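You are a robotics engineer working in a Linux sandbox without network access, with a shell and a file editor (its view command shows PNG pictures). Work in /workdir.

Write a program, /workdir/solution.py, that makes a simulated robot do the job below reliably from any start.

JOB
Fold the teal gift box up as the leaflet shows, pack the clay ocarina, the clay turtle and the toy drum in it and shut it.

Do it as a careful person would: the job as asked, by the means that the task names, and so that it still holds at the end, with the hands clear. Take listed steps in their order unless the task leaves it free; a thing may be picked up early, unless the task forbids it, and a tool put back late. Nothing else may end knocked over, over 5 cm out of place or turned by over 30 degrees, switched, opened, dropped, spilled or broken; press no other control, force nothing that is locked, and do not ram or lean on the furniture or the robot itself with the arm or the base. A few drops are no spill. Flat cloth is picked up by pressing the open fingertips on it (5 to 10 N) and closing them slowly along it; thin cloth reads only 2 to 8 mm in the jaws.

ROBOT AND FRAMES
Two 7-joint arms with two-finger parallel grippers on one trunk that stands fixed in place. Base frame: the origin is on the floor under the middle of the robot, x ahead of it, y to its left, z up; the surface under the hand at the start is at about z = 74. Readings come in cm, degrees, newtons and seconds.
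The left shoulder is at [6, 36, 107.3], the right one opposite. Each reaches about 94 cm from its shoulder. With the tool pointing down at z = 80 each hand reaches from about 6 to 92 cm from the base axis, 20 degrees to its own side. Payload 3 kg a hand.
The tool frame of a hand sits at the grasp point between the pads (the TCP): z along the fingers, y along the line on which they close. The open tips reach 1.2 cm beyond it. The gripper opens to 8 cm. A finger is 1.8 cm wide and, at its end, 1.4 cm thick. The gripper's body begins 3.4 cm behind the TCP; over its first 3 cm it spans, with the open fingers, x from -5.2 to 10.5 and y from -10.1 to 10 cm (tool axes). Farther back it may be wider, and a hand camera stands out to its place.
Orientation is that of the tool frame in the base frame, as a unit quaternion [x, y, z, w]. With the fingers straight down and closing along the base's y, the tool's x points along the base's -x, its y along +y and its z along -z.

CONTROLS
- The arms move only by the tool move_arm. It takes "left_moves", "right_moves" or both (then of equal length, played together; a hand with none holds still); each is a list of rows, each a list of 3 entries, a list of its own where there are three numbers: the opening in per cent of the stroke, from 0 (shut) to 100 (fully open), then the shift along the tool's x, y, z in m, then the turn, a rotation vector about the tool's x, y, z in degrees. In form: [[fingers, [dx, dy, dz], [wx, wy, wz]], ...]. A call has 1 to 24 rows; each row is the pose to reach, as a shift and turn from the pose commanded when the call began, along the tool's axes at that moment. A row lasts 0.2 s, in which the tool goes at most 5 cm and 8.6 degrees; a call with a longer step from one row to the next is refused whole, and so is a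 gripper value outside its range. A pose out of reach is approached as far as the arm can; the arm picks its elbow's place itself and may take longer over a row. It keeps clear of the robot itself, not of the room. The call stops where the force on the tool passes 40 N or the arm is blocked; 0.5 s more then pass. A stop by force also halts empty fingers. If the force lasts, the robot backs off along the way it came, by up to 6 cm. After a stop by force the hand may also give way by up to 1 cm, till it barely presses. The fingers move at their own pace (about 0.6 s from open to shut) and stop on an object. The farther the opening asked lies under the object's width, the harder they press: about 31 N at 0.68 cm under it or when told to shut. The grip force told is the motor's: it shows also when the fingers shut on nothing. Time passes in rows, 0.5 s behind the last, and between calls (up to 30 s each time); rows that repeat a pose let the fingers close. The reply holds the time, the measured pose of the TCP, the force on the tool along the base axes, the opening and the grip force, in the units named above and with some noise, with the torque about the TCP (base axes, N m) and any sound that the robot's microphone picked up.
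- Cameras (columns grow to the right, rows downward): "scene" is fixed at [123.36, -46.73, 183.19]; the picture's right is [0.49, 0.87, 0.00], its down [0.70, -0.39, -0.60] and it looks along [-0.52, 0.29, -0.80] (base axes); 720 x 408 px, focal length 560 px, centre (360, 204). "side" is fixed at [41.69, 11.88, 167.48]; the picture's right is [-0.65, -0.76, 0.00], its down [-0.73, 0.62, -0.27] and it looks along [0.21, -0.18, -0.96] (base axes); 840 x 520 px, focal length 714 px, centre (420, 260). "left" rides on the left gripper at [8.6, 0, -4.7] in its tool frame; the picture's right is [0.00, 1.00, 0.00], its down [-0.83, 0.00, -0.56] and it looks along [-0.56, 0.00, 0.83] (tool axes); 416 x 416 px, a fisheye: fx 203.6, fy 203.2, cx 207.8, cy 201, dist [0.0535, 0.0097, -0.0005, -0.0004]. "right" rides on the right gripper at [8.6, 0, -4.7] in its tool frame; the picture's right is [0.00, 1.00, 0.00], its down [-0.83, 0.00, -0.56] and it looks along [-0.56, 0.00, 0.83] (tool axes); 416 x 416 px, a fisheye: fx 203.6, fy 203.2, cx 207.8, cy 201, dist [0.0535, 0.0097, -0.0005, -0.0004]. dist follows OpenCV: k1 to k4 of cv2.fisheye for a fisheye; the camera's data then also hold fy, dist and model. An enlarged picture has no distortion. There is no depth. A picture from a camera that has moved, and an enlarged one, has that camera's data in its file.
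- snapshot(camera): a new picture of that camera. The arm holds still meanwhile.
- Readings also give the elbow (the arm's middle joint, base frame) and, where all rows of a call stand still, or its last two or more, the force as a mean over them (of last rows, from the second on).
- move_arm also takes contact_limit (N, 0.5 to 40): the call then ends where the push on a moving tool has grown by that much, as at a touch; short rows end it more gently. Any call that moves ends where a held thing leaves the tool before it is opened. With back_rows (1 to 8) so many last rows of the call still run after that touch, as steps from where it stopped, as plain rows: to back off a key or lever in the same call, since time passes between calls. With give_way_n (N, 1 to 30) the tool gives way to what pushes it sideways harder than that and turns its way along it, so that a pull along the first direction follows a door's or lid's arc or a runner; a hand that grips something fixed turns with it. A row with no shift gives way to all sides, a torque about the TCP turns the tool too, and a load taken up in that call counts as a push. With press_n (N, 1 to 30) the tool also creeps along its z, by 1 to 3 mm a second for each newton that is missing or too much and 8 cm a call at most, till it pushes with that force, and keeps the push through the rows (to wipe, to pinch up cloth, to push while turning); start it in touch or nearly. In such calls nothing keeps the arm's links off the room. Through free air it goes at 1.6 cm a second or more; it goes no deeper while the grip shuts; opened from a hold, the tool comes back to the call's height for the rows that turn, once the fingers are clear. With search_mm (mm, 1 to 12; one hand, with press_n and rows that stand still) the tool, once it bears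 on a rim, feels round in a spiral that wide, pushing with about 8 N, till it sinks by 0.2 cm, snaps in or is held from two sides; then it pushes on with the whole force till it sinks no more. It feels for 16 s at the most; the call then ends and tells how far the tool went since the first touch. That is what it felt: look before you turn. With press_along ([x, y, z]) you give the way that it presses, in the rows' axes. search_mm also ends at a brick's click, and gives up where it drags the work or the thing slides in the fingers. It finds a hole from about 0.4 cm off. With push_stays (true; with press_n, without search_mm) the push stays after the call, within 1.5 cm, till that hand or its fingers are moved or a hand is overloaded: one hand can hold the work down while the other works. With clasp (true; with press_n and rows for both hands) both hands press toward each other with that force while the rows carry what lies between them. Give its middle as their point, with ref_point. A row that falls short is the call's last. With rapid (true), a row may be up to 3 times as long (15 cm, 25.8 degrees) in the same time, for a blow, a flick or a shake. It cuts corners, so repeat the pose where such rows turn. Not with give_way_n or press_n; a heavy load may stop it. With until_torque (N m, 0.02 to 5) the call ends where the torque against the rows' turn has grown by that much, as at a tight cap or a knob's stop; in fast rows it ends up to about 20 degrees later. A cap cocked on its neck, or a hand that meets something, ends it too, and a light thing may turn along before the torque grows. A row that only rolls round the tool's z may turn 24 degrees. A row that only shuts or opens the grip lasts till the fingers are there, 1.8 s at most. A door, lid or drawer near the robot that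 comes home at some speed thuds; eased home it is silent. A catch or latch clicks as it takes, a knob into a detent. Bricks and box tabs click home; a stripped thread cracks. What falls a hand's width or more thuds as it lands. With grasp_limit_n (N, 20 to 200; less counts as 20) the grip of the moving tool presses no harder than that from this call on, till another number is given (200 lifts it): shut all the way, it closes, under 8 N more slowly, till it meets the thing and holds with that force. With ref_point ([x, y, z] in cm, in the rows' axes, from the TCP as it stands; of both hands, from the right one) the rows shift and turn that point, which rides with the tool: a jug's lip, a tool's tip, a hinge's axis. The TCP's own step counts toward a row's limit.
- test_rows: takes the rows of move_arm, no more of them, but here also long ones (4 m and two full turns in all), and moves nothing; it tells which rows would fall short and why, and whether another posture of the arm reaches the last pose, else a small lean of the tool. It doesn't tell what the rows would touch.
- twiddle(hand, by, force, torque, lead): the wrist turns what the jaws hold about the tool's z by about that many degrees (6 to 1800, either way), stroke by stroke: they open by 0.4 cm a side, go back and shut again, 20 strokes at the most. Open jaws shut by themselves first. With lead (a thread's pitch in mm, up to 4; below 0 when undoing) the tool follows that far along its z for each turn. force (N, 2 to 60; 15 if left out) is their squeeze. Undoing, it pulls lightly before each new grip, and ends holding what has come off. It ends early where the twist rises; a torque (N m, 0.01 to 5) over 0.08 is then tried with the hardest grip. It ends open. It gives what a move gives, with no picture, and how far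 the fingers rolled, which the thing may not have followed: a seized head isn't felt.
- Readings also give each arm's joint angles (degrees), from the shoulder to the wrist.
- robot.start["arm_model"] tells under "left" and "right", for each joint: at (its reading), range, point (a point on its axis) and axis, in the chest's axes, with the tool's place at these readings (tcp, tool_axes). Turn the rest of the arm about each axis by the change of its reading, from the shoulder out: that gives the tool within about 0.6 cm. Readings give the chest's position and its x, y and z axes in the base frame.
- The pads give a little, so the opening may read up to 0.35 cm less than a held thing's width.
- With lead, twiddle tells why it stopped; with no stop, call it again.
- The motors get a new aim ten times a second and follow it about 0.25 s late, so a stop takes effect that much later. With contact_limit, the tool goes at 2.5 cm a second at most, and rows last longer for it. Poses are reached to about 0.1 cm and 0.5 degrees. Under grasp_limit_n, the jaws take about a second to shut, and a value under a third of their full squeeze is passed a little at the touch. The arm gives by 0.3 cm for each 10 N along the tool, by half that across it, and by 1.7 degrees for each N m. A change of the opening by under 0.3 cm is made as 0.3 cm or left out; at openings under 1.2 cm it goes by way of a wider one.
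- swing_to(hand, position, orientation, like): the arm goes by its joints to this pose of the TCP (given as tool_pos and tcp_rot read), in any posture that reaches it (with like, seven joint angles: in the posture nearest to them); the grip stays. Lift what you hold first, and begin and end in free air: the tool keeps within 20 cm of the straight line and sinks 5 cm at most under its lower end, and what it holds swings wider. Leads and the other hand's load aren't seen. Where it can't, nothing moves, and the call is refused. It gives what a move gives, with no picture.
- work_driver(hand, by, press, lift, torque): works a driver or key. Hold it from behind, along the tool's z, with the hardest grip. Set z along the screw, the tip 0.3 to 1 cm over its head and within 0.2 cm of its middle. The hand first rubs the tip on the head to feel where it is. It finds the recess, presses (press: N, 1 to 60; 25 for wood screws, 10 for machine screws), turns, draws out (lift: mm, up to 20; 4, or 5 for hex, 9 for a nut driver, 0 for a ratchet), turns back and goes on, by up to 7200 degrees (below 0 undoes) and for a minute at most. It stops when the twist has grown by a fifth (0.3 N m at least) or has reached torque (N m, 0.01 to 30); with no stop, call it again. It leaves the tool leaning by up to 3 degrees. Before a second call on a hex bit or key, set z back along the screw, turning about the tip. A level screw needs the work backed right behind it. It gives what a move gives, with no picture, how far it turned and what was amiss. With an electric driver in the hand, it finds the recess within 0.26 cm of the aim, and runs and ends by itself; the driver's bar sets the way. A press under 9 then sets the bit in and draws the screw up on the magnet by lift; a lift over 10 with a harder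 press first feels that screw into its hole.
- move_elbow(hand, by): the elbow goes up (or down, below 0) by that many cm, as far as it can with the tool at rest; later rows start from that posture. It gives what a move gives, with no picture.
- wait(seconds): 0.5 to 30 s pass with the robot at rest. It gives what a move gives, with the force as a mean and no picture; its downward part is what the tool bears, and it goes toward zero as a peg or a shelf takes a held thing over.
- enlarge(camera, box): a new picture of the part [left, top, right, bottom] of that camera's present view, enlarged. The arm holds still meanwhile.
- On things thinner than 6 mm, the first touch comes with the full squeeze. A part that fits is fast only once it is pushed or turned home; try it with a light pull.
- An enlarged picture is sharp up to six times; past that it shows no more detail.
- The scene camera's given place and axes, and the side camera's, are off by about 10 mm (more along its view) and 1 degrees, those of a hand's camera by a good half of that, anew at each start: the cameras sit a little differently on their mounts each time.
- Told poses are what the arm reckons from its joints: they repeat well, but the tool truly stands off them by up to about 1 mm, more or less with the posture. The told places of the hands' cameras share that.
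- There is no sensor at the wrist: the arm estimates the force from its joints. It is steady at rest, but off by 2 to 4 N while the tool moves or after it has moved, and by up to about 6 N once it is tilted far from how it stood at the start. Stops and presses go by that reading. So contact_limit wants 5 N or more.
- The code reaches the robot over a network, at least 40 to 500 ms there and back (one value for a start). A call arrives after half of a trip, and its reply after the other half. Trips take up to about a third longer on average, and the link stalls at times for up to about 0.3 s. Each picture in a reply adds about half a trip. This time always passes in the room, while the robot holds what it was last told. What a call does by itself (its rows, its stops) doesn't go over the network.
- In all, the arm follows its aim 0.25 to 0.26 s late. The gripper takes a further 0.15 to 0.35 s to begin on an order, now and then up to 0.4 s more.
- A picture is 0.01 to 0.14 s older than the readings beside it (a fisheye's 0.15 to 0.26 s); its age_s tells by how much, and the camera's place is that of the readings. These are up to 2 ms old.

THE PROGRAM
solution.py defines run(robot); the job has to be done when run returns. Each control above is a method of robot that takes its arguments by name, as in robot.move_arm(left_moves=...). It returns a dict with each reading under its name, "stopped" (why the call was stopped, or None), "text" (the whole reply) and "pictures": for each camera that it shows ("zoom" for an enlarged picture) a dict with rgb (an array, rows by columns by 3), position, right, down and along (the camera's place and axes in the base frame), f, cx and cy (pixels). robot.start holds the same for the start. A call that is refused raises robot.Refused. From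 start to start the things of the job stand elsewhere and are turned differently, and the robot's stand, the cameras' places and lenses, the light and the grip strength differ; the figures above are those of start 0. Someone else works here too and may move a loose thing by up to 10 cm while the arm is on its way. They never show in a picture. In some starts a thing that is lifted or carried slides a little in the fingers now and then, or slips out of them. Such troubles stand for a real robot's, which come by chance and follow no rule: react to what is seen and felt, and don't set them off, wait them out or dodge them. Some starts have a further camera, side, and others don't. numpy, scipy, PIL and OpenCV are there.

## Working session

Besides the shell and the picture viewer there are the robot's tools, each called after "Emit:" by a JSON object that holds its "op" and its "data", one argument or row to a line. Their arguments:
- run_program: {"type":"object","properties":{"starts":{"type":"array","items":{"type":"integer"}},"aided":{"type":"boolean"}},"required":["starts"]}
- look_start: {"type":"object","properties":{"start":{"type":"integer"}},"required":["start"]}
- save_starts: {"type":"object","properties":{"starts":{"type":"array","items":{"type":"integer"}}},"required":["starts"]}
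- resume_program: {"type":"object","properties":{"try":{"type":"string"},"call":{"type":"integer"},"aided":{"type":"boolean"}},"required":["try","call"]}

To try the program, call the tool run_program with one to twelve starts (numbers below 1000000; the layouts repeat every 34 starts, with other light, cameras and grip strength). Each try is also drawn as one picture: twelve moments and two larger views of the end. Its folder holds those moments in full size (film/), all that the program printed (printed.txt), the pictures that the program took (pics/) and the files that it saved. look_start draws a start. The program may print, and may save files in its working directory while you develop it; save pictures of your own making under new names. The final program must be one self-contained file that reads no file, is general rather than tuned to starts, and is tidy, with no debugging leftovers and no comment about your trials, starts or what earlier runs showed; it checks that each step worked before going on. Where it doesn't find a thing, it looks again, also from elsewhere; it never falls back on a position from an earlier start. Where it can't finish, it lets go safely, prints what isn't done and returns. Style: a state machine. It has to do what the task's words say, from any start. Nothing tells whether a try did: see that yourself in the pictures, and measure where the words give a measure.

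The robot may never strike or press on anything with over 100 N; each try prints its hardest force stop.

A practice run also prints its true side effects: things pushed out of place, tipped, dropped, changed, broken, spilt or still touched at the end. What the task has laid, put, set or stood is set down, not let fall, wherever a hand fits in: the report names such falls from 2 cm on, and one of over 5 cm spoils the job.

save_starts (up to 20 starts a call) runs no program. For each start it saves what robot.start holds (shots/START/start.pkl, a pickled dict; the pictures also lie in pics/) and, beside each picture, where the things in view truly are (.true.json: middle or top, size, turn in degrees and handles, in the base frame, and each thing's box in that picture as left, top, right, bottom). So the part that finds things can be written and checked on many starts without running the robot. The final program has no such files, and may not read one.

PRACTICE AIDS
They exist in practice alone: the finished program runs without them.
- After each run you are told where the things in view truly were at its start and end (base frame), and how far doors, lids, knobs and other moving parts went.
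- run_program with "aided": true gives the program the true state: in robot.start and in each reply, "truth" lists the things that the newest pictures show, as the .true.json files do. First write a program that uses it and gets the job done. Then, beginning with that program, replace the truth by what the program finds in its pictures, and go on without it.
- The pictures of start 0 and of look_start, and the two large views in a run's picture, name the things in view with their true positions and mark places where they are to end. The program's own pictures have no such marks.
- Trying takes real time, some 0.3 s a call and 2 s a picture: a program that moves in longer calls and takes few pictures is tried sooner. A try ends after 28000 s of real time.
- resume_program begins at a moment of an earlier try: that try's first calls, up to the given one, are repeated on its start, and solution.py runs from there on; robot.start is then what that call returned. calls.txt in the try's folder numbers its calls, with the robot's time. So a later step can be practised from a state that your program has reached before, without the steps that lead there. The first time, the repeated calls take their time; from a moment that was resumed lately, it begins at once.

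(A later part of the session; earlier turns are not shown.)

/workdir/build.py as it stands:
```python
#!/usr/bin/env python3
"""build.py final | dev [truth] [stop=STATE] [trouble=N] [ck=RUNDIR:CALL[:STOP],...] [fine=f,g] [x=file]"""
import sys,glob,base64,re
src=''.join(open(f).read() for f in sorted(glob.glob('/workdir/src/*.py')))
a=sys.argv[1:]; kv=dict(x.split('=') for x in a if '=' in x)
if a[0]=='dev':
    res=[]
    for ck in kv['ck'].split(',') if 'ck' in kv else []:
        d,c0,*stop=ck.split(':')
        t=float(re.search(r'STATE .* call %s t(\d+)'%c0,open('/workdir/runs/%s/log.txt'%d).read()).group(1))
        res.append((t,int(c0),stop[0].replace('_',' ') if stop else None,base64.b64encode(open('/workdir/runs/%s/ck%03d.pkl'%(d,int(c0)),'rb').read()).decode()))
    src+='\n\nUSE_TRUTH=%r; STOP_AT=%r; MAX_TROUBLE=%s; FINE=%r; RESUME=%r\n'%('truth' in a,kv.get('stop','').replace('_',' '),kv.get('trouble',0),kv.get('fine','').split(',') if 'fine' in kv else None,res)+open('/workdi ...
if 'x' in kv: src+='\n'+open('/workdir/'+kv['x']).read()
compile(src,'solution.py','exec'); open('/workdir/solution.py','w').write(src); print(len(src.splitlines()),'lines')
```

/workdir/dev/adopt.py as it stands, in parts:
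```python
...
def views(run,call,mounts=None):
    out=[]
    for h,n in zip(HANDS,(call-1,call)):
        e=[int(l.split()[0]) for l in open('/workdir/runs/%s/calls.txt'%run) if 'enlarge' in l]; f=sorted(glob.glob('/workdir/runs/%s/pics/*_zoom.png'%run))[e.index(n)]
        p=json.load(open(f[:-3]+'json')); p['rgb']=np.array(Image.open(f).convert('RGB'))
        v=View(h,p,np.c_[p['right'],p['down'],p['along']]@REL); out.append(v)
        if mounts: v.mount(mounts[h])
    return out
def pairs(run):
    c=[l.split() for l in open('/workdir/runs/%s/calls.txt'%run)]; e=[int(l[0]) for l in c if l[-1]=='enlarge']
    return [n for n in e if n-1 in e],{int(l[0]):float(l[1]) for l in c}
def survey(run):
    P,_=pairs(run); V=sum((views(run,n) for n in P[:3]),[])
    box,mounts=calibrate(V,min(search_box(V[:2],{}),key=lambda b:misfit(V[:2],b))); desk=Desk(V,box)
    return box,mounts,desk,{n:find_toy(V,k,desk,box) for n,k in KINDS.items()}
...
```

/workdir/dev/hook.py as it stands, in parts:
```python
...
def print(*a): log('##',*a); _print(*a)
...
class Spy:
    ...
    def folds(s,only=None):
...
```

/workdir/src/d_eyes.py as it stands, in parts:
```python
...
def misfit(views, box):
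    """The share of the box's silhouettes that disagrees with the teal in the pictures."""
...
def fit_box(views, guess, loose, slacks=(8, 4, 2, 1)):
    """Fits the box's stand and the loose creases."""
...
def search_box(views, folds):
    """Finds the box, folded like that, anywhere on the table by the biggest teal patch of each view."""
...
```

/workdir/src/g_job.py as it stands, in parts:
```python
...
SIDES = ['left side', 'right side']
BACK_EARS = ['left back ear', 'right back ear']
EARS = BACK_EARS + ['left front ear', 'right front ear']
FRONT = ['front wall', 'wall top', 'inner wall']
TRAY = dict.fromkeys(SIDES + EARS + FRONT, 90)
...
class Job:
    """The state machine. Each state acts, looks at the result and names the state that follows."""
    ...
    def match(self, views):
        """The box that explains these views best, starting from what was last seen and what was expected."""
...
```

View /tmp/a.png

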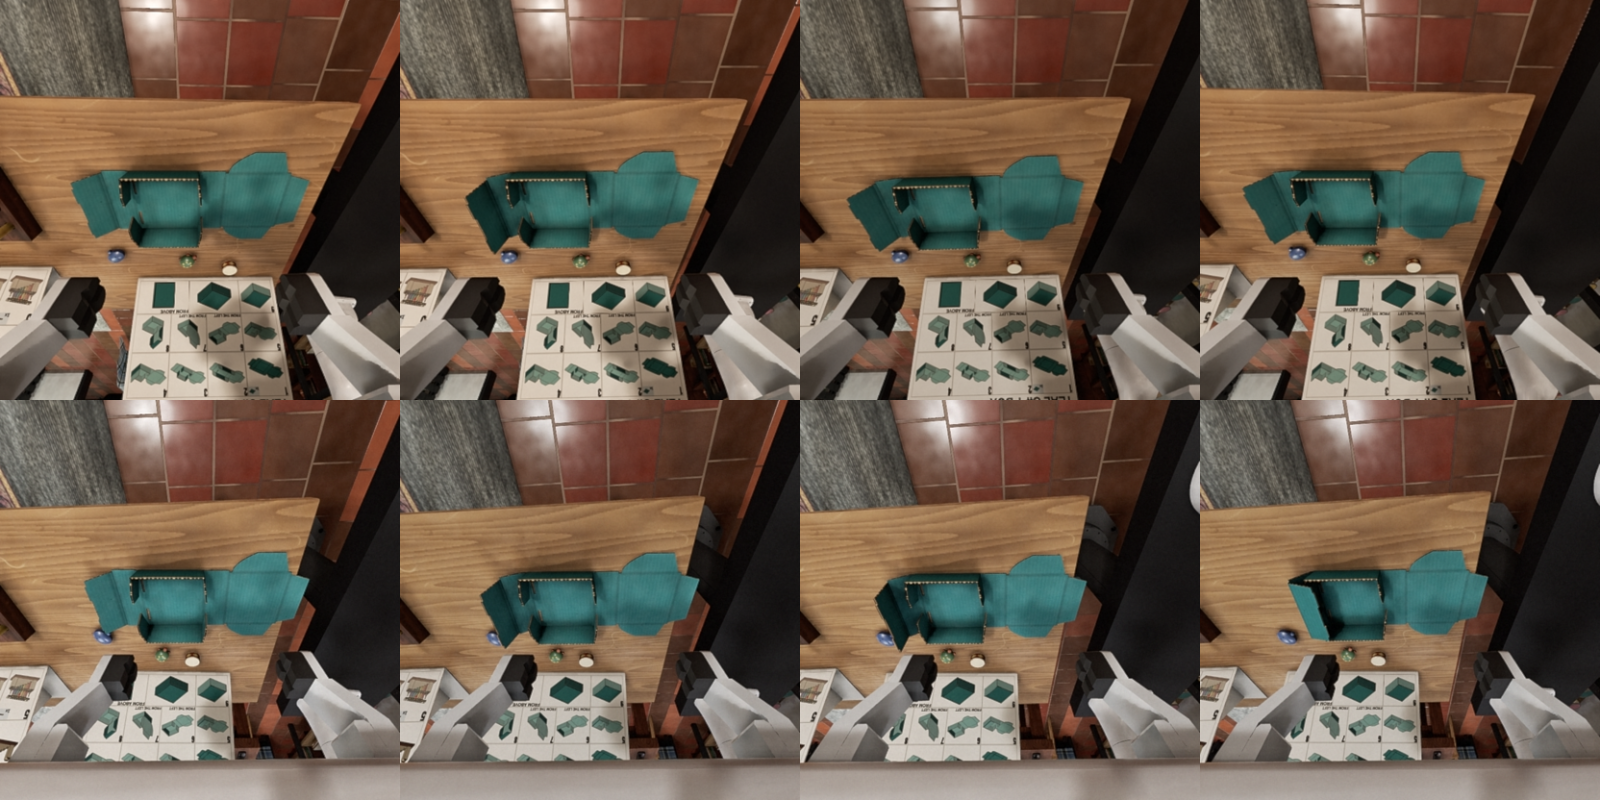

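```bash
cd /workdir && cat src/c_box.py; sed -n 1,150p src/d_eyes.py
```

```text
# ---------------------------------------------------------------- the card

SKIN = 0.15             # half the card's thickness
SIDE_AT, END_AT = 7.65, 7.16    # creases round the base, from its middle
WALL = 5.11             # height of the walls
INNER_EDGE = 17.72      # free edge of the inner wall in the flat blank
LID = 13.3
FLAP_AT, FLAP = 25.57, 4.3
WING_AT, WING = 7.19, 4.28

Panel = namedtuple('Panel', 'parent way at outline')


def whole(*half):
    """An outline that is symmetric about the box's middle line."""
    return [*half, *[(-u, y) for u, y in reversed(half)]]


def cut_blank():
    """The panels of the flat blank. Each hangs on its parent by a crease at that distance that way."""
    panels = {
        'base': Panel(None, 0, 0, whole((SIDE_AT, -END_AT), (SIDE_AT, END_AT))),
        'front wall': Panel('base', 270, END_AT, whole((7.8, -END_AT), (7.8, -12.27))),
        'wall top': Panel('front wall', 270, 12.27, whole((7.35, -12.27), (7.35, -12.95))),
        'inner wall': Panel('wall top', 270, 12.95, whole((7.35, -12.95), (7.02, -INNER_EDGE), (6.05, -INNER_EDGE),
                                                          (5.65, -18.02), (2.7, -18.02), (2.35, -INNER_EDGE))),
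        'back wall': Panel('base', 90, END_AT, whole((7.8, END_AT), (7.8, 12.27))),
        'lid': Panel('back wall', 90, 12.27, whole((WING_AT, 12.27), (WING_AT, FLAP_AT))),
        'flap': Panel('lid', 90, FLAP_AT, whole((6.72, FLAP_AT), (5.52, 29.89))),
    }
    wing = vec((WING_AT, 13), (8.3, 13.25), (9.45, 14.3), (10.6, 15.9), (11.47, 17.65), (11.47, 23.15), (WING_AT, 25))
    side = vec((SIDE_AT, -6.82), (12.75, -6.82), (12.75, 6.82), (SIDE_AT, 6.82))
    ear = vec((7.95, 6.82), (12.55, 6.82), (12.55, 10.7), (11.6, 12.65), (7.95, 12.7))
    for hand, s in SIDE.items():
        panels[hand + ' wing'] = Panel('lid', 90 - 90 * s, WING_AT, wing * (s, 1))
        panels[hand + ' side'] = Panel('base', 90 - 90 * s, SIDE_AT, side * (s, 1))
        panels[hand + ' back ear'] = Panel(hand + ' side', 90, 6.82, ear * (s, 1))
        panels[hand + ' front ear'] = Panel(hand + ' side', 270, 6.82, ear * (s, -1))
    return panels


PANELS = cut_blank()
CREASES = [name for name in PANELS if name != 'base']


def rim(outline, spacing):
    """Points along an outline, and the outward direction at each."""
    corners = vec(*outline)
    sense = np.sign(cv2.contourArea(corners.astype(np.float32), True))
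    points, outward = [], []
    for a, b in zip(corners, np.roll(corners, -1, 0)):
        length = np.linalg.norm(b - a)
        count = int(np.ceil(length / spacing))
        points += [a + (b - a) * (k + 0.5) / count for k in range(count)]
        outward += [vec(b[1] - a[1], a[0] - b[0]) * sense / length] * count
    return vec(*points), vec(*outward)


RIMS = {name: rim(panel.outline, 0.6) for name, panel in PANELS.items()}


class Box(Frame):
    """Where the box stands and how far each crease is folded."""

    def __init__(self, x, y, yaw, folds=None):
        super().__init__(x, y, yaw, mirror=sind(yaw) < 0)
        self.stand = vec(x, y, yaw)
        self.folds = {**dict.fromkeys(CREASES, 0.0), **(folds or {})}
        self.placed = {'base': (self.axes, self.world((0, 0, SKIN)))}
        for name in CREASES:
            parent, way, at, _ = PANELS[name]
            out, up, angle = vec(*unit(way), 0), vec(0, 0, 1), self.folds[name]
            turn = (np.eye(3) + (cosd(angle) - 1) * (np.outer(out, out) + np.outer(up, up))
                    + sind(angle) * (np.outer(up, out) - np.outer(out, up)))
            axes, origin = self.placed[parent]
            self.placed[name] = axes @ turn, origin + axes @ (out - turn @ out) * at

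    def refolded(self, folds):
        return Box(*self.stand, {**self.folds, **folds})

    def lid_slope(self):
        return self.folds['back wall'] + self.folds['lid']

    def face(self, name, points, eye=None):
        """Points of the flat blank where that panel has them now: on the face turned to the eye, if given."""
        axes, origin = self.placed[name]
        lift = 0.0 if eye is None else SKIN * np.sign((eye - origin) @ axes[:, 2])
        return origin + np.asarray(points, float) @ axes[:, :2].T + lift * axes[:, 2]

    def edges(self):
        return np.vstack([self.face(name, RIMS[name][0]) for name in PANELS])


# ---------------------------------------------------------------- pictures

def disc(radius):
    return cv2.getStructuringElement(cv2.MORPH_ELLIPSE, (2 * radius + 1,) * 2)


def morph(mask, operation, radius):
    return cv2.morphologyEx(mask.astype(np.uint8), operation, disc(radius)) > 0


def sample(image, pixels):
    return map_coordinates(image, pixels[:, ::-1].T, order=1, mode='nearest')


class View:
    """An undistorted picture of a hand's camera, sorted by colour."""

    def __init__(self, hand, picture, tool_axes):
        self.hand, self.tool_axes = hand, tool_axes
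        self.told = vec(*picture['position']), np.c_[picture['right'], picture['down'], picture['along']]
        self.f, self.centre = picture['f'], vec(picture['cx'], picture['cy']) - 0.5
        self.rgb = cv2.GaussianBlur(picture['rgb'].astype(np.float32), (0, 0), 0.7)
        self.hue, self.saturation, self.value = cv2.split(cv2.cvtColor(self.rgb / 255, cv2.COLOR_RGB2HSV))
        red, green, blue = cv2.split(self.rgb)
        tint = (green + blue) / 2 - red - 0.04 * green
        foreign = morph((self.saturation < 0.2) | (self.hue < 150) & (self.hue > 70) | (self.hue > 208)
                        & (self.hue < 260), cv2.MORPH_OPEN, 2)
        self.unknown = morph(foreign, cv2.MORPH_DILATE, 2)
        self.teal = morph((tint > 0) & ~foreign, cv2.MORPH_OPEN, 1)
        fine = (cv2.resize(tint, None, fx=3, fy=3) > 0).astype(np.uint8)
        fine &= cv2.resize(morph(self.teal, cv2.MORPH_DILATE, 1).astype(np.uint8), None, fx=3, fy=3)
        outside, inside = (cv2.distanceTransform(mask, cv2.DIST_L2, 5) for mask in (1 - fine, fine))
        self.gap = (outside - inside + fine - 0.5)[1::3, 1::3] / 3
        self.mount(np.zeros(6))

    def mount(self, error):
        """Corrects the told camera by a shift and a turn in the tool's axes."""
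        place, axes = self.told
        self.eye = place + self.tool_axes @ error[:3]
        self.axes = Rotation.from_rotvec(self.tool_axes @ np.radians(error[3:])).as_matrix() @ axes

    def project(self, points):
        seen = (points - self.eye) @ self.axes
        return self.centre + self.f * seen[..., :2] / np.maximum(seen[..., 2:], 1)

    def floor(self, pixels, z):
        """Where the rays through these pixels meet the level z."""
        rays = np.c_[(pixels - self.centre) / self.f, np.ones(len(pixels))] @ self.axes.T
        return self.eye + rays * (z - self.eye[2]) / np.minimum(rays[:, 2:], -0.05)

    def shows(self, pixels):
        return np.all((pixels > 2) & (pixels < vec(*self.hue.shape[::-1]) - 3), axis=-1)

    def silhouette(self, box):
        mask = np.zeros(self.hue.shape, np.uint8)
        for name, panel in PANELS.items():
            corners = self.project(box.face(name, panel.outline, self.eye))
            cv2.fillPoly(mask, [np.round(corners * 16).astype(np.int32)], 1, shift=4)
        return morph(mask, cv2.MORPH_CLOSE, 1)

    def skyline(self, box):
        """For each panel, the points of its rim that lie on the outline of the whole box."""
        filled = self.silhouette(box).astype(np.float32)
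        depth = cv2.distanceTransform(filled.astype(np.uint8), cv2.DIST_L2, 3)
        picks = {}
        for name, (points, outward) in RIMS.items():
            pixels = self.project(box.face(name, points, self.eye))
            beyond = self.project(box.face(name, points + 0.5 * outward, self.eye))
            keep = (sample(depth, pixels) < 1.6) & (sample(depth, beyond) < sample(depth, pixels) + 0.2)
            picks[name] = points[keep & self.shows(pixels) & (sample(self.unknown.astype(np.float32), pixels) < 0.5)]
        return picks

    def gaps(self, box, picks):
        """How many pixels each of those points lies off the teal outline."""
        return sample(self.gap, self.project(np.vstack([box.face(n, p, self.eye) for n, p in picks.items()])))


def misfit(views, box):
    """The share of the box's silhouettes that disagrees with the teal in the pictures."""
    wrong = area = 0
    for view in views:
        drawn = view.silhouette(box)
        _, labels = cv2.connectedComponents(view.teal.astype(np.uint8))
        teal = np.isin(labels, labels[drawn & view.teal])
        teal = morph(teal, cv2.MORPH_CLOSE, 2)
        wrong += np.sum((drawn & ~binary_fill_holes(teal) | teal & ~drawn) & ~view.unknown)
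        area += np.sum(drawn & ~view.unknown)
    return wrong / max(area, 1)


def fit(views, build, start, spread, slacks):
    """Adjusts the numbers from which build makes the box till its outline lies on the teal one."""
    numbers = start
    for slack in slacks:
        box = build(numbers)
        picks = [view.skyline(box) for view in views]

        def residuals(values):
            trial = build(values)
            gaps = np.concatenate([view.gaps(trial, pick) for view, pick in zip(views, picks)]) / slack
            return np.r_[np.sign(gaps) * np.sqrt(np.log1p(gaps ** 2)), (values - start) / spread]

        for _ in range(3):
            now = residuals(numbers)
            slopes = np.array([residuals(numbers + nudge) - now for nudge in np.diag(spread) / 100]).T * 100
            step = np.linalg.lstsq(slopes, -now, rcond=None)[0] * spread
            numbers = min((numbers + share * step for share in (0.0, 0.3, 1.0, 2.0)),
                          key=lambda values: np.sum(residuals(values) ** 2))
    return numbers


def fit_box(views, guess, loose, slacks=(8, 4, 2, 1)):
    """Fits the box's stand and the loose creases."""
    def build(values):
        return Box(*values[:3], {**guess.folds, **dict(zip(loose, values[3:]))})

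    start = np.r_[guess.stand, [guess.folds[name] for name in loose]]
    return build(fit(views, build, start, np.r_[4, 4, 10, [20] * len(loose)], slacks))


def search_box(views, folds):
    """Finds the box, folded like that, anywhere on the table by the biggest teal patch of each view."""
    found = []
    flat = np.vstack([Box(0, 0, 90, folds).face(name, RIMS[name][0]) for name in PANELS])[:, :2]
    behind = -(flat[:, 0].min() + flat[:, 0].max()) / 2
    for view in views:
        count, labels, stats, _ = cv2.connectedComponentsWithStats(view.teal.astype(np.uint8))
        if count < 2:
            continue
        pixels = np.argwhere(labels == 1 + np.argmax(stats[1:, cv2.CC_STAT_AREA]))[:, ::-1]
        (x, y), size, angle = cv2.minAreaRect(view.floor(pixels, TABLE + 1)[:, :2].astype(np.float32))
        for way in (angle + 90 * (size[0] < size[1]) + turn for turn in (0, 180)):
            found.append(fit_box(views, Box(*(vec(x, y) - behind * unit(way)), way - 90, folds), [], (16, 8, 4)))
    return found


def calibrate(views, box):
    """Fits the flat blank and the mounts of both cameras together."""
    def build(values):
        for view in views:
            view.mount(values[3:].reshape(2, 6)[HANDS.index(view.hand)])
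        return Box(*values[:3], box.folds)

    spread = np.r_[4, 4, 10, np.tile([0.5, 0.5, 0.5, 0.6, 0.6, 0.6], 2)]
    numbers = fit(views, build, np.r_[box.stand, np.zeros(12)], spread, (6, 3, 1.5, 1, 1))
    return build(numbers), dict(zip(HANDS, numbers[3:].reshape(2, 6)))


# ---------------------------------------------------------------- toys and table
```

```bash
cd /workdir && cat dev/adopt.py; sed -n '140p;154p;174p;194p;215p' runs/126_start268/calls.txt
```

```text
"""adopt.py RUN CALL STATE [k=v..] : makes a checkpoint for a run of the final build from its pictures"""
from v1 import *
import json,glob,os,re
from PIL import Image
raw=pickle.load(open(sorted(glob.glob('/workdir/runs/079_start55/look*.pkl'))[0],'rb'))['views'][0]
REL=np.c_[raw['picture']['right'],raw['picture']['down'],raw['picture']['along']].T@raw['axes']
def views(run,call,mounts=None):
    out=[]
    for h,n in zip(HANDS,(call-1,call)):
        e=[int(l.split()[0]) for l in open('/workdir/runs/%s/calls.txt'%run) if 'enlarge' in l]; f=sorted(glob.glob('/workdir/runs/%s/pics/*_zoom.png'%run))[e.index(n)]
        p=json.load(open(f[:-3]+'json')); p['rgb']=np.array(Image.open(f).convert('RGB'))
        v=View(h,p,np.c_[p['right'],p['down'],p['along']]@REL); out.append(v)
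        if mounts: v.mount(mounts[h])
    return out
def pairs(run):
    c=[l.split() for l in open('/workdir/runs/%s/calls.txt'%run)]; e=[int(l[0]) for l in c if l[-1]=='enlarge']
    return [n for n in e if n-1 in e],{int(l[0]):float(l[1]) for l in c}
def survey(run):
    P,_=pairs(run); V=sum((views(run,n) for n in P[:3]),[])
    box,mounts=calibrate(V,min(search_box(V[:2],{}),key=lambda b:misfit(V[:2],b))); desk=Desk(V,box)
    return box,mounts,desk,{n:find_toy(V,k,desk,box) for n,k in KINDS.items()}
if __name__=='__main__':
    run,call,state=sys.argv[1],int(sys.argv[2]),sys.argv[3].replace('_',' ')
    box,mounts,desk,toys=survey(run); V=views(run,call,mounts)
    folds={**TRAY,'back wall':25,'flap':48,'left wing':93,'right wing':93}
    for a in sys.argv[4:]: k,v=a.split('='); folds[k.replace('_',' ')]=float(v)
    b=min((fit_box(V,x,TOP) for x in search_box(V,folds)),key=lambda b:misfit(V,b))
    toys.update({n:t for n,k in KINDS.items() for t in [find_toy(V,k,desk,b)] if t})
    print(b.stand,'%.3f'%misfit(V,b),{k:round(b.folds[k]) for k in TOP},{n:b.local(t.place)[:2] for n,t in toys.items()})
    pickle.dump(dict(state=state,mounts=mounts,loose=TOP,stand=b.stand,folds=b.folds,toys={n:tuple(t) for n,t in toys.items()},desk=desk.__dict__,clicks=1),open('/workdir/runs/%s/ck%03d.pkl'%(run,call),'wb'))
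    open('/workdir/runs/%s/log.txt'%run,'a').write('STATE %s call %d t%.0f\n'%(state,call,pairs(run)[1][call]))
140 311.9 s enlarge
154 347.7 s enlarge
174 396.4 s enlarge
194 442.9 s enlarge
215 490.6 s enlarge
```

```bash
cd /workdir && cat > dev/adopt2.py <<'E'
"""adopt2.py RUN FIRSTCALL : replays the looks of the front wall phase of a final run and writes checkpoints"""
from adopt import *
run,first=sys.argv[1],int(sys.argv[2])
box,mounts,desk,toys=survey(run); P,T=pairs(run); P=[p for p in P if p>=first]
class J(Job):
    def __init__(s): pass
j=J(); V=views(run,P[0],mounts); folds={**dict.fromkeys(SIDES,78),**dict.fromkeys(EARS,86),'wall top':32,'inner wall':13}
j.loose=SIDES+FRONT; j.box=min((fit_box(V,x,j.loose) for x in search_box(V,folds)),key=lambda b:misfit(V,b))
open('/workdir/runs/%s/log.txt'%run,'w')
for i,call in enumerate(P):
    V=views(run,call,mounts); j.expected=[{}, {'front wall':40},TRAY][min(i,2)]
    if i==2: j.loose=SIDES+FRONT+BACK_EARS
    b=j.box=j.match(V); state='front wall' if i<2 else 'inner wall'
    print(call,b.stand.round(1),'%.3f'%misfit(V,b),[round(b.folds[k]) for k in SIDES+FRONT+BACK_EARS])
    pickle.dump(dict(state=state,mounts=mounts,loose=j.loose,stand=b.stand,folds=b.folds,toys={n:tuple(t) for n,t in toys.items()},desk=desk.__dict__,clicks=0),open('/workdir/runs/%s/ck%03d.pkl'%(run,call),'wb'))
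    open('/workdir/runs/%s/log.txt'%run,'a').write('STATE %s call %d t%.0f\n'%(state,call,T[call]))
E
cd dev && python3 adopt2.py 126_start247 128; python3 adopt2.py 126_start268 140; cat > x13.py <<'E'
_iw=Job.inner_wall; _n=[0]
def iw(self):
    r=_iw(self); _n[0]+=1; return 'done' if _n[0]>=1 else r
Job.inner_wall=iw
E
```

```text
128 [ 57.1 -13.2  90.7] 0.039 [73, 84, 2, 28, 12, 86, 86]
142 [ 57.1 -13.1  90.3] 0.046 [73, 83, 31, 36, 13, 86, 86]
158 [ 57.2 -11.8  91.2] 0.032 [83, 83, 16, 34, 10, 92, 90]
174 [ 57.3 -12.   90.6] 0.032 [83, 84, 12, 35, 10, 102, 97]
190 [ 57.4 -12.   90.4] 0.031 [83, 84, 12, 34, 10, 115, 100]
206 [ 57.4 -12.2  90.3] 0.030 [84, 84, 12, 34, 10, 125, 110]
222 [ 57.4 -12.3  90.2] 0.032 [84, 85, 11, 35, 11, 142, 122]
239 [ 57.6 -12.3  90.3] 0.031 [83, 84, 12, 34, 10, 158, 135]
256 [ 57.6 -12.5  90.4] 0.031 [83, 84, 12, 33, 11, 170, 145]
273 [ 57.7 -12.8  90.1] 0.031 [83, 84, 12, 33, 11, 187, 158]
140 [ 55.7 -13.1  87.8] 0.029 [73, 81, 29, 44, 4, 86, 86]
154 [ 55.9 -12.6  87.6] 0.027 [83, 83, 36, 57, 2, 86, 86]
174 [ 55.9 -12.8  88.1] 0.028 [86, 84, 52, 55, 51, 104, 99]
194 [ 56.1 -13.4  88.5] 0.028 [87, 87, 55, 41, 71, 109, 111]
215 [ 56.3 -13.6  89.1] 0.028 [87, 86, 56, 37, 76, 122, 122]
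236 [ 56.4 -14.1  89.8] 0.030 [87, 86, 56, 37, 76, 134, 133]
257 [ 56.6 -14.5  89.9] 0.029 [87, 87, 56, 39, 74, 146, 147]
278 [ 56.7 -14.9  90.8] 0.027 [87, 86, 56, 36, 77, 154, 161]
299 [ 56.9 -15.3  91.7] 0.024 [87, 86, 57, 35, 78, 158, 176]
```

```bash
cd /workdir && ./build.py dev ck=126_start268:194 fine=tuck_front x=dev/x13.py
```

```text
1841 lines
```

Emit:
{"op": "resume_program", "data": {
  "try": "126_start268",
  "call": 194,
  "aided": true
}}

```text
start 268: the program ran to its end; ended at 498 s after 31 calls; force stops 0; side effects: none; picture: runs/128_start268/film.png
truly, at the start (base frame, cm): teal gift box middle [58.0, -14.1, 74.1], turned 62.0 degrees; clay ocarina middle [75.4, -2.7, 75.1], turned -58.0 degrees; teal gift box inside top [57.9, -14.1, 74.3], turned 62.0 degrees; clay turtle middle [61.0, 5.4, 75.1], turned -116.0 degrees; toy drum middle [52.5, 7.6, 75.1], turned 180.0 degrees; teal gift box left back ear middle [44.7, -18.7, 74.1], turned to 0.0 degrees (shut 90.0, open 0.0); teal gift box left side middle [53.2, -23.2, 74.1], turned to -0.0 degrees (shut 90.0, open 0.0); leaflet middle [62.3, 24.2, 87.3], turned -4.0 degrees; teal gift box left lid wing middle [36.7, -13.3, 74.1], turned to 0.0 degrees (shut 90.0, open 0.0); teal gift box back wall middle [49.4, -9.6, 74.1], turned to -0.0 degrees (shut 90.0, open 0.0); teal gift box left front ear middle [61.9, -27.7, 74.1], turned to -0.0 degrees (shut 90.0, open 0.0); teal gift box lid middle [41.3, -5.3, 74.1], turned to 0.0 degrees (shut 90.0, open 0.0); teal gift box front wall middle [66.6, -18.7, 74.1], turned to -0.0 degrees (shut 90.0, open 0.0); teal gift box wall top middle [69.2, -20.0, 74.1], turned to -0.0 degrees (shut 90.0, open 0.0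); teal gift box right lid wing middle [45.2, 2.9, 74.1], turned to 0.0 degrees (shut 90.0, open 0.0); teal gift box right back ear middle [54.2, -0.6, 74.1], turned to 0.0 degrees (shut 90.0, open 0.0)
truly, at the end (base frame, cm): teal gift box middle [56.1, -13.8, 74.2], turned 89.0 degrees; clay ocarina middle [75.4, -2.7, 75.1], turned -58.0 degrees; teal gift box inside top [55.9, -13.8, 74.3], turned 89.0 degrees; clay turtle middle [61.0, 5.4, 75.1], turned -116.0 degrees; toy drum middle [52.5, 7.6, 75.1], turned 180.0 degrees; teal gift box left back ear middle [48.9, -18.7, 76.9], turned to 84.3 degrees (shut 90.0, open 0.0); teal gift box right back ear middle [49.0, -8.6, 76.9], turned to 83.0 degrees (shut 90.0, open 0.0); teal gift box left side middle [55.9, -21.7, 76.7], turned to 85.7 degrees (shut 90.0, open 0.0); teal gift box right side middle [56.3, -6.0, 76.7], turned to 85.7 degrees (shut 90.0, open 0.0); teal gift box left lid wing middle [36.7, -22.5, 74.2], turned to 0.0 degrees (shut 90.0, open 0.0); teal gift box right lid wing middle [37.1, -4.3, 74.2], turned to 0.1 degrees (shut 90.0, open 0.0); teal gift box back wall middle [46.4, -13.6, 74.2], turned to 0.0 degrees (shut 90.0, open 0.0); teal gift box lid middle [37.2, -13.4, 74.2], turned to -0.0 degrees (shut 90.0, open 0.0); teal gift box left front ear middle [63.1, -18.9, 76.9], turned to 84.1 degrees (shut 90.0, open 0.0); teal gift box inner wall middle [63.8, -14.0, 79.4], turned to 67.9 degrees (shut 90.0, open 0.0); teal gift box right front ear middle [63.3, -9.0, 76.9], turned to 84.1 degrees (shut 90.0, open 0.0)
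truly, parts that move: teal gift box left back ear turns from 90 (shut) to 0 (open) degrees: 0 at the start, -46.1 to 161.3 on the way, 84.3 at the end; teal gift box left side turns from 90 (shut) to 0 (open) degrees: -0 at the start, -0 to 152.1 on the way, 85.7 at the end; teal gift box left lid wing turns from 90 (shut) to 0 (open) degrees: 0 at the start, 0 to 0 on the way, 0 at the end; teal gift box back wall turns from 90 (shut) to 0 (open) degrees: -0 at the start, -0.4 to 2.5 on the way, 0 at the end; teal gift box left front ear turns from 90 (shut) to 0 (open) degrees: -0 at the start, -46.1 to 159.1 on the way, 84.1 at the end; teal gift box lid turns from 90 (shut) to 0 (open) degrees: 0 at the start, -0.3 to 0 on the way, -0 at the end; teal gift box front wall turns from 90 (shut) to 0 (open) degrees: -0 at the start, -0.1 to 90.5 on the way, 52.6 at the end; teal gift box wall top turns from 90 (shut) to 0 (open) degrees: -0 at the start, -0 to 92.3 on the way, 46.9 at the end
The box is folded, packed and shut.
```

```bash
cd /workdir && cp dev/final_v3.py solution.py; sed 's/ q \[.*\] \[[^]]*\]//' runs/128_start268/log.txt | cut -c1-170
```

```text
STATE inner wall call 194 t443
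  195 t444 tuck_front/send  R(-9.51 2.03 20.99|0 0 1|7.8) wt=48 fw=52
  196 t446 tuck_front/send  R(-4.65 -7.53 14.16|2 -1 0|7.8) 
  197 t447 tuck_front/send  R(-3.04 -10.68 11.95|1 -1 -0|7.8) 
  198 t451 hold_ears/send  L(-0.07 6.93 6.69|-0 2 0|7.8) 
  199 t453 touch/send*  L(-0.17 6.90 5.45|-1 1 1|8.0) box 0.3 -0.0 t0 
  200 t458 press/send  L(0.00 6.89 4.93|5 0 14|5.0) box -0.3 -0.0 t0 rbe=91 rs=88 ls=92 lfe=89
  201 t460 press/send  L(-0.02 6.87 4.91|6 1 18|5.0) box -0.3 -0.0 t0 
  202 t461 tuck_front/send  R(-3.01 -10.66 7.25|1 -1 -2|7.8) box -0.3 -0.0 t0 
  203 t462 tuck_front/send  R(-3.06 -10.67 4.98|0 -1 1|7.8) box -0.3 -0.0 t0 
  204 t464 tuck_front/send  R(-3.02 -8.87 5.04|-1 -2 0|7.8) box -0.3 -0.0 t0 
  205 t465 tuck_front/send  R(-3.02 -7.17 5.18|0 -2 -2|7.8) box -0.3 -0.0 t0 
  206 t466 tuck_front/send  R(-3.07 -5.42 5.31|0 -3 1|7.8) box -0.3 -0.0 t0 fw=66
  207 t468 tuck_front/send  R(-3.10 -3.76 5.51|-1 -7 1|7.8) box -0.4 -0.0 t0 rfe=90 fw=90
  208 t469 tuck_front/send  R(-3.03 -5.01 5.36|2 -2 0|5.6) box -0.5 -0.0 t2 fw=83
  209 t470 tuck_front/send  R(-3.05 -5.44 5.29|2 -2 -1|4.8) box -0.5 -0.0 t2 
  210 t474 tuck_front/send  R(-3.08 -6.29 1.29|-0 1 3|4.2) box -0.5 -0.0 t0 iw=108 wt=44 fw=88
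  211 t477 seat_tabs/send  R(-3.07 -6.69 1.31|1 4 0|1.8) box -0.4 -0.1 t1 rbe=88 iw=117 wt=53 fw=90
  212 t478 grip/send  R(-3.16 -6.82 1.26|-1 -2 0|0.9) box -0.4 -0.0 t1 lbe=84 iw=121 wt=59
  213 t480 seat_tabs/send  R(-3.15 -6.82 1.28|-1 -1 1|0.9) box -0.4 -0.0 t1 
  214 t482 touch/send*  R(-3.16 -6.86 1.11|-2 -1 2|0.9) box -0.4 -0.0 t0 
  215 t484 press/send  R(-3.12 -6.87 0.97|-5 8 21|0.9) box -0.4 -0.0 t0 iw=114 wt=66
  216 t486 press/send  R(-3.12 -6.88 0.93|-7 4 16|2.0) box -0.4 -0.0 t0 iw=106 wt=70
  217 t488 tuck_front/send  R(-3.12 -6.93 0.95|-0 1 3|4.6) box -0.4 -0.0 t0 
  218 t489 tuck_front/send  R(-2.87 -9.55 9.24|1 0 1|4.6) box -0.4 -0.0 t0 
     resync right 0.79 0.0
  219 t490 tuck_front/send  R(-3.00 -12.58 11.95|-0 1 -1|4.6) box -0.4 -0.0 t0 iw=104
  220 t491 tuck_front/send  L(-0.06 7.00 7.17|-0 0 -1|4.9) box -0.4 -0.0 t0 rbe=84 rs=86 ls=86 rfe=84 iw=68 lfe=84 wt=47 fw=53
     resync left 0.75 0.0
  221 t493 rise/send  L(2.16 6.96 16.04|0 2 -1|4.9) R(-5.22 -12.72 20.77|1 -0 -1|4.6) box -0.4 -0.0 t0 
  222 t496 views_from/send  L(15.09 11.20 28.01|-1 2 1|7.8) R(-14.95 11.27 28.09|0 -0 1|8.0) box -0.4 -0.0 t0 
  223 t498 swing left [40.4, -2.4, 0.3, 127.4, 0.5, 55.0, -51.2] [40.5, -2.3, 0.5, 127.3, -0.1, 55.1, -50.6] 
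LOOK 225 (56.1 -13.8 88.8) mis 0.029 cpu 0.3 err 0.04 0.00 -0.2 ls=87/86 rs=86/86 fw=56/53 wt=38/47 iw=75/68 lbe=117/83 rbe=124/84
TOYS oca(11.6 -19.1)e0.1 tur(19.7 -4.6)e0.3 dru(21.2 4.2)e0.2
## The box is folded, packed and shut.
END t498 rbe=84 lbe=83 rs=86 ls=86 rw=0 lw=0 bw=0 l=-0 rfe=84 iw=68 lfe=84 wt=47 fw=53
```

```bash
cd /workdir && sed 's/ q \[.*\] \[[^]]*\]//' runs/127_start247/log.txt | sed -n '/STATE inner wall call 142/,$p' | grep -v -E 'rise|views_from|TOYS|resync' | cut -c1-150; echo; for r in $(ls -d runs/1[01]*); do [ -f $r/log.txt ] && grep -E 'heard.*click' $r/log.txt | head -1 | sed 's/ q \[.*\] \[[^]]*\]//' | cut -c1-120; done | awk '{print $3}' | sort | uniq -c
```

```text
STATE inner wall call 142 t299
  143 t302 tuck_front/send  R(-2.96 -18.05 14.19|1 1 -2|4.6) 
  144 t306 hold_ears/send  L(-0.01 6.78 6.71|0 -2 -0|8.0) 
  145 t307 touch/send*  L(-0.07 6.73 6.24|-1 -1 1|8.0) ls=76
  146 t313 press/send  L(0.09 6.72 4.84|4 -1 14|5.0) box 1.0 -0.3 t0 rs=91 rbe=91 lfe=88 ls=92
  147 t314 press/send  L(0.09 6.71 4.82|5 -1 16|5.0) box 1.0 -0.3 t0 
  148 t315 tuck_front/send  R(-2.94 -17.97 7.14|1 1 -0|4.6) box 1.0 -0.3 t0 
  149 t321 tuck_front/send  R(-2.98 -6.60 5.77|-1 -3 3|4.5) box 1.0 -0.3 t0 fw=90 wt=72 iw=15
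  150 t325 tuck_front/send  R(-2.89 -6.35 1.14|0 2 2|4.3) box 0.9 -0.3 t0 wt=98 iw=51
  151 t328 seat_tabs/send  R(-2.96 -6.97 1.27|0 -4 -0|2.0) box 0.9 -0.6 t1 rbe=88 wt=82 iw=85
  152 t330 grip/send  R(-3.13 -7.08 1.18|-3 -7 -1|0.9) box 0.8 -0.2 t1 rbe=96 wt=70 iw=110 lbe=83
  153 t331 seat_tabs/send  R(-3.16 -7.05 1.18|-3 -6 -1|0.9) box 0.8 -0.2 t1 
  154 t333 touch/send*  R(-3.16 -7.08 1.02|-1 -1 -1|0.9) box 0.8 -0.2 t0 
  155 t334 press/send  R(-3.16 -7.10 0.97|-3 7 17|0.9) box 0.8 -0.2 t0 
  156 t337 press/send  R(-3.16 -7.15 0.98|-3 7 17|2.0) box 0.8 -0.2 t0 
  157 t340 tuck_front/send  R(-3.03 -12.40 11.16|0 0 -2|4.6) box 0.8 -0.2 t0 
  158 t341 tuck_front/send  L(0.02 6.79 6.71|-0 -1 -0|5.0) box 1.0 -0.2 t0 rbe=84
LOOK 162 (57.6 -12.2 91.7) mis 0.034 cpu 0.3 err 0.13 0.14 -0.3 ls=93/92 rs=92/92 fw=91/90 wt=80/70 iw=11/108 lbe=88/83 rbe=90/84
STATE inner wall call 162 t346
STATE tabs call 162 t346
  163 t349 reseat_tabs/send  R(-2.97 -6.89 6.02|0 1 1|4.2) 
  164 t352 reseat_tabs/send  R(-2.94 -6.87 1.22|1 0 -1|4.2) 
  165 t355 seat_tabs/send  R(-2.94 -6.88 1.23|1 0 -1|1.8) 
  166 t357 grip/send  R(-2.94 -6.88 1.22|1 0 -1|0.9) 
  167 t358 seat_tabs/send  R(-2.94 -6.87 1.22|1 0 -1|0.9) 
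  168 t360 touch/send*  R(-2.94 -6.88 1.17|1 0 -1|0.9) 
  169 t362 press/send  R(-2.91 -7.00 0.88|-2 8 19|0.9) wt=82 iw=98 heard: click, click
  170 t364 press/send  R(-2.91 -7.20 0.80|-0 3 16|2.0) box 0.1 -0.2 t2 wt=89 iw=90
  171 t366 reseat_tabs/send  R(-3.07 -6.46 11.09|-1 1 -3|4.2) 
LOOK 175 (57.9 -12.2 91.9) mis 0.034 cpu 0.3 err 0.11 0.06 -0.1 ls=92/91 rs=92/91 fw=90/89 wt=90/89 iw=2/90 lbe=107/83 rbe=97/84
STATE tabs call 175 t370
## The box is folded, packed and shut.
END t370 rs=91 rbe=84 rfe=90 bw=-0 fw=89 lfe=90 ls=91 wt=89 rw=0 iw=90 lbe=83 lw=0 l=0 f=0

      8 press/send
```

```bash
cd /workdir && python3 - <<'E'
import glob,re
out=[]
for f in sorted(glob.glob('runs/*/log.txt')):
    if int(f.split('/')[1][:3])<70: continue
    pend=False
    for l in open(f):
        if 'raise_front' in l: pend=True
        if pend and l.startswith('LOOK'):
            m=re.search(r'fw=(\S+) wt=(\S+) iw=(\S+)',l); pend=False
            if m: out.append((int(m[1].split('/')[0]),m[1],f.split('/')[1]))
print(' '.join(o[1] for o in sorted(out))); print([o for o in sorted(out) if o[0]<36])
E
sed 's/ q \[.*\] \[[^]]*\]//' runs/127_start247/log.txt | sed -n '/STATE front wall call 128/,/STATE inner/p' | cut -c1-200;  grep -h 'raise_front.*left the tool' runs/1*/log.txt | wc -l
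```

```text
2/-1 33/71 38/37 38/37 38/38 38/40 39/37 39/38 39/38 39/38 39/40 40/38 40/38 40/39 40/40 40/40 40/40 40/40 40/40 40/40 40/40 40/41 40/41 40/42 41/39 41/39 41/40 41/40 41/40 41/41 41/41 41/41 41/41 41/42 42/41 42/41 42/41 42/42
[(2, '2/-1', '116_start176'), (33, '33/71', '123_start190')]
STATE front wall call 128 t264
  129 t268 hold_lid_flat/send  L(2.78 16.47 14.06|-0 -0 0|0.0) 
  130 t271 hold/send  L(2.72 16.44 1.34|-2 0 0|0.0) 
  131 t272 touch/send*  L(2.76 16.45 0.61|-3 -1 4|0.0) 
  132 t274 press/send  L(2.76 16.44 0.40|4 2 21|0.0) 
  133 t278 raise_front/send  R(0.13 -13.83 2.14|1 0 -1|8.0) 
  134 t282 raise_front/send  R(0.10 -12.65 2.31|2 -1 -1|1.1) fw=5 wt=66 iw=7
  135 t284 grip/send  R(0.13 -12.45 2.29|2 2 -1|0.3) wt=72 iw=12
  136 t289 raise_front/send  R(0.02 -8.14 7.18|1 -3 -1|0.3) box 0.0 0.0 t2 fw=72 wt=31 iw=-1
  137 t290 raise_front/send  R(0.00 -6.90 7.48|1 -3 -0|0.3) box 0.0 0.0 t2 rfe=89 fw=85 lfe=88 wt=22 iw=-3
  138 t293 raise_front/send  R(-0.00 -10.94 13.85|0 1 -2|8.0) bw=-0 fw=40 lfe=83 wt=37 iw=2
  139 t296 rise/send  L(6.58 16.37 15.08|-0 1 -0|0.0) R(-3.97 -10.94 29.51|-0 0 -0|8.0) 
     resync left 0.96 0.0
  140 t299 views_from/send  L(15.05 8.91 28.01|-1 0 2|8.0) R(-15.11 8.83 27.89|0 -1 -0|8.0) rfe=86
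LOOK 142 (57.4 -13.1 91.0) mis 0.045 cpu 0.3 err 0.09 0.06 -0.0 ls=75/73 rs=83/81 fw=40/40 wt=33/37 iw=6/2
TOYS oca(17.1 -15.4)e0.2 tur(19.9 4.0)e0.5 dru(22.7 16.1)e0.1
STATE front wall call 142 t299
STATE inner wall call 142 t299
0
```

```bash
cd /workdir && sed 's/ q \[.*\] \[[^]]*\]//' runs/123_start190/log.txt | sed -n '/STATE front wall/,$p' | grep -v -E 'rise|views_from|TOYS|hold|touch' | cut -c1-260; for f in runs/1[012]*/log.txt; do a=$(grep -A2 'grip/send' $f | grep -B1 -A1 raise_front | sed 's/ q \[.*\] \[[^]]*\]//; s/box [^ ]* [^ ]* t[0-9]*//; s/^ *[0-9]* t[0-9]* [a-z_/]*//; s/[lr][fb]e=[0-9]*//g' | head -3 | tr -s ' ' | tr '\n' ' ' | cut -c1-210); [ -n "$a" ] && echo "${f:5:12} $a"; done
```

```text
STATE front wall call 107 t242
  111 t252 press/send  L(2.82 16.48 0.29|7 5 23|0.0) 
  112 t255 curl_front/send  R(-0.08 -19.92 13.97|-1 -0 -1|0.0) 
  113 t258 lift_edge/send  R(-0.05 -19.94 1.42|-0 -0 -0|0.0) 
  116 t264 lift_edge/send  R(-0.02 -19.73 0.02|1 -1 0|0.0) 
  118 t267 lift_edge/send  R(-0.03 -19.29 0.05|-1 -7 2|0.0) 
  119 t272 lift_edge/send  R(-0.04 -16.75 4.33|-1 -6 3|0.0) wt=43 iw=16
  120 t274 lift_edge/send  R(0.03 -20.22 1.77|-1 -0 -0|0.0) wt=18 iw=3
  121 t275 curl_front/send  R(0.05 -19.07 0.28|0 0 -0|0.0) 
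  122 t281 curl_front/send  R(-0.01 -13.43 4.58|-2 -3 1|0.0) wt=81 iw=14
  123 t283 curl_front/send  R(-0.07 -17.83 2.92|-0 -1 -0|0.0) wt=39 iw=4
     resync left 1.10 0.0
LOOK 127 (56.7 -16.1 89.3) mis 0.023 cpu 0.3 err 0.03 -0.18 0.3 ls=74/71 rs=83/82 fw=2/1 wt=25/39 iw=15/4
STATE front wall call 127 t288
  131 t298 press/send  L(2.62 16.46 0.28|5 5 21|0.0) 
  132 t303 raise_front/send  R(-0.01 -14.04 2.26|-0 0 1|8.0) 
  133 t307 raise_front/send  R(-0.02 -13.60 3.70|-2 -9 19|1.1) wt=65 iw=10
  134 t308 grip/send  R(0.01 -12.93 3.75|-4 5 24|0.3) wt=58 iw=31
  135 t314 raise_front/send  R(-0.06 -8.75 8.03|-3 -9 10|0.3) fw=58 wt=47 iw=2
  136 t316 raise_front/send  R(-0.05 -7.51 8.44|-3 -7 14|0.3) fw=71 wt=44 iw=-6
  137 t319 raise_front/send  R(0.00 -11.12 14.11|-0 -1 0|8.0) wt=40 iw=3
     resync left 1.03 0.0
LOOK 141 (56.6 -16.0 88.8) mis 0.031 cpu 0.3 err 0.03 -0.16 -0.2 ls=74/71 rs=83/82 fw=33/71 wt=35/40 iw=8/3
STATE front wall call 141 t324
## The box is folded, packed and shut.
END t324 rw=0 rbe=88 l=0 bw=-0 rs=82 f=-0 lw=0 lbe=85 rfe=86 ls=71 fw=71 lfe=86 wt=40 iw=3
116_start176  L(-0.08 -12.40 2.58|-0 5 1|0.3) wt=67 iw=18  L(-0.07 -8.30 7.25|1 -5 1|0.3) fw=66 wt=34 iw=2  L(-0.08 -7.14 7.45|-1 -4 2|0.3) fw=80 wt=25 
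116_start185  L(0.04 -12.32 2.54|0 5 1|0.3) wt=70 iw=14  L(0.01 -8.25 7.29|2 -5 -1|0.3) fw=66 wt=36 iw=0  L(0.01 -7.06 7.50|1 -4 1|0.3) fw=80 wt=26 
116_start194  L(0.07 -12.15 2.48|-2 10 -0|0.3) wt=64 iw=19  L(0.07 -8.30 7.17|-0 -6 0|0.3) fw=64 wt=34 iw=2 bw=4  L(0.05 -7.06 7.40|-1 -5 1|0.3) fw=78 wt=24 iw=0 
116_start195  L(-0.00 -12.34 2.48|-3 7 -1|0.3) wt=69 iw=12  L(-0.01 -8.31 7.22|-1 -2 -1|0.3) bw=5 fw=67 wt=34 iw=-2  resync left 0.26 0.0 
118_start185  L(0.00 -12.36 2.50|-1 4 -1|0.3) wt=70 iw=14  L(0.00 -8.14 7.21|3 -3 -1|0.3) fw=69 wt=34 iw=0  L(-0.01 -6.98 7.36|2 -3 -1|0.3) fw=82 wt=24 
119_start218  R(0.04 -12.53 2.35|-1 3 -0|0.3) wt=74 iw=11  R(0.00 -8.24 7.28|-1 -3 0|0.3) fw=72 wt=33 iw=-3  R(0.01 -6.98 7.47|-1 -3 1|0.3) fw=85 wt=23 iw=-5 
119_start220  R(0.07 -12.35 2.23|1 0 0|0.3) wt=72 iw=13  R(-0.04 -8.04 7.15|-1 -5 1|0.3) wt=32 fw=72 iw=-1  R(-0.06 -6.82 7.37|-1 -5 -0|0.3) wt=22 fw=85 
119_start231  L(-0.05 -12.34 2.51|-2 3 -0|0.4) wt=66 iw=13  L(-0.01 -8.27 7.21|-1 -5 -0|0.3) fw=66 wt=35 iw=-0 bw=4  L(-0.01 -7.04 7.42|2 -4 1|0.3) fw=80 wt=25 iw=-2 
123_start176  L(-0.04 -12.36 2.50|-2 4 1|0.3) wt=69 iw=14  L(-0.01 -8.20 7.17|1 -3 2|0.3) fw=70 wt=33 iw=-1  L(-0.03 -6.98 7.43|0 -3 0|0.3) fw=83 wt=23 iw=-3 
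123_start180  R(0.14 -12.32 2.31|0 -2 1|0.3) wt=71 iw=13  R(0.08 -7.90 7.17|1 -5 -0|0.3) fw=74 wt=29 iw=-1  R(0.08 -6.66 7.41|0 -6 1|0.3) fw=87 wt=20 iw=-3 
123_start185  L(-0.18 -12.26 2.44|-1 3 0|0.3) wt=70 iw=13  L(-0.17 -8.12 7.14|2 -3 -1|0.3) fw=69 wt=34 iw=-0  L(-0.19 -6.84 7.41|1 -2 0|0.3) fw=83 wt=24 iw=-3 
123_start190  R(0.01 -12.93 3.75|-4 5 24|0.3) wt=58 iw=31  R(-0.06 -8.75 8.03|-3 -9 10|0.3) fw=58 wt=47 iw=2  R(-0.05 -7.51 8.44|-3 -7 14|0.3) fw=71 wt=44 iw=-6 
123_start195  L(0.06 -12.40 2.47|0 3 -0|0.3) wt=66 iw=16  L(0.02 -8.28 7.25|-1 -3 -0|0.3) bw=4 fw=68 wt=31 iw=2  L(-0.01 -7.03 7.53|-1 -4 -1|0.3) fw=81 wt=21 iw=-1 
123_start197  L(0.02 -12.26 2.43|-1 2 2|0.3) wt=66 iw=16  L(0.01 -8.24 7.17|0 -5 -1|0.3) fw=68 wt=31 iw=2 bw=4  L(0.01 -6.99 7.47|-0 -4 -0|0.3) fw=81 wt=21 iw=-1  
123_start218  R(0.11 -12.59 2.41|-2 1 0|0.3) wt=72 iw=13  R(0.06 -8.21 7.31|0 -4 1|0.3) fw=72 wt=31 iw=-1  R(0.06 -7.04 7.54|-1 -4 1|0.3) fw=85 wt=22 iw=-3 
123_start220  R(0.08 -12.37 2.30|-1 -1 -1|0.3) wt=70 iw=14  R(-0.01 -8.09 7.21|-1 -5 1|0.3) wt=32 fw=71 iw=-0  R(-0.01 -6.86 7.39|0 -6 2|0.3) wt=22 fw=85 iw=-3 
127_start247  R(0.13 -12.45 2.29|2 2 -1|0.3) wt=72 iw=12  R(0.02 -8.14 7.18|1 -3 -1|0.3) fw=72 wt=31 iw=-1  R(0.00 -6.90 7.48|1 -3 -0|0.3) fw=85 wt=22 iw=-3 
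127_start268  R(0.05 -12.46 2.25|-0 2 1|0.3) wt=70 iw=13  R(-0.10 -8.10 7.15|1 -3 1|0.3) bw=2 fw=72 wt=30 iw=-1  R(-0.10 -6.92 7.42|-1 -3 2|0.3) fw=85 wt=21 iw=-3 
```

```bash
cd /workdir && python3 - <<'E'
import glob,re
for f in sorted(glob.glob('runs/*/log.txt')):
    if int(f.split('/')[1][:3])<66: continue
    L=open(f).read().split('\n'); last=''
    for i,l in enumerate(L):
        if l.startswith('LOOK'): last=l
        if 'raise_front' in l and 'grip/send' in L[i+1] and last:
            m=re.search(r'\((\S+).*err (\S+ \S+).* wt=(\S+) iw=(\S+)',last)
            if m: print(f[5:-8],m[1],m[2],m[3],m[4],re.search(r'[LR]\(.*?\)',L[i-1])[0],re.search(r'[LR]\(.*?\)',l)[0])
E
```

```text
Traceback (most recent call last):
  File "<stdin>", line 9, in <module>
TypeError: 'NoneType' object is not subscriptable
```

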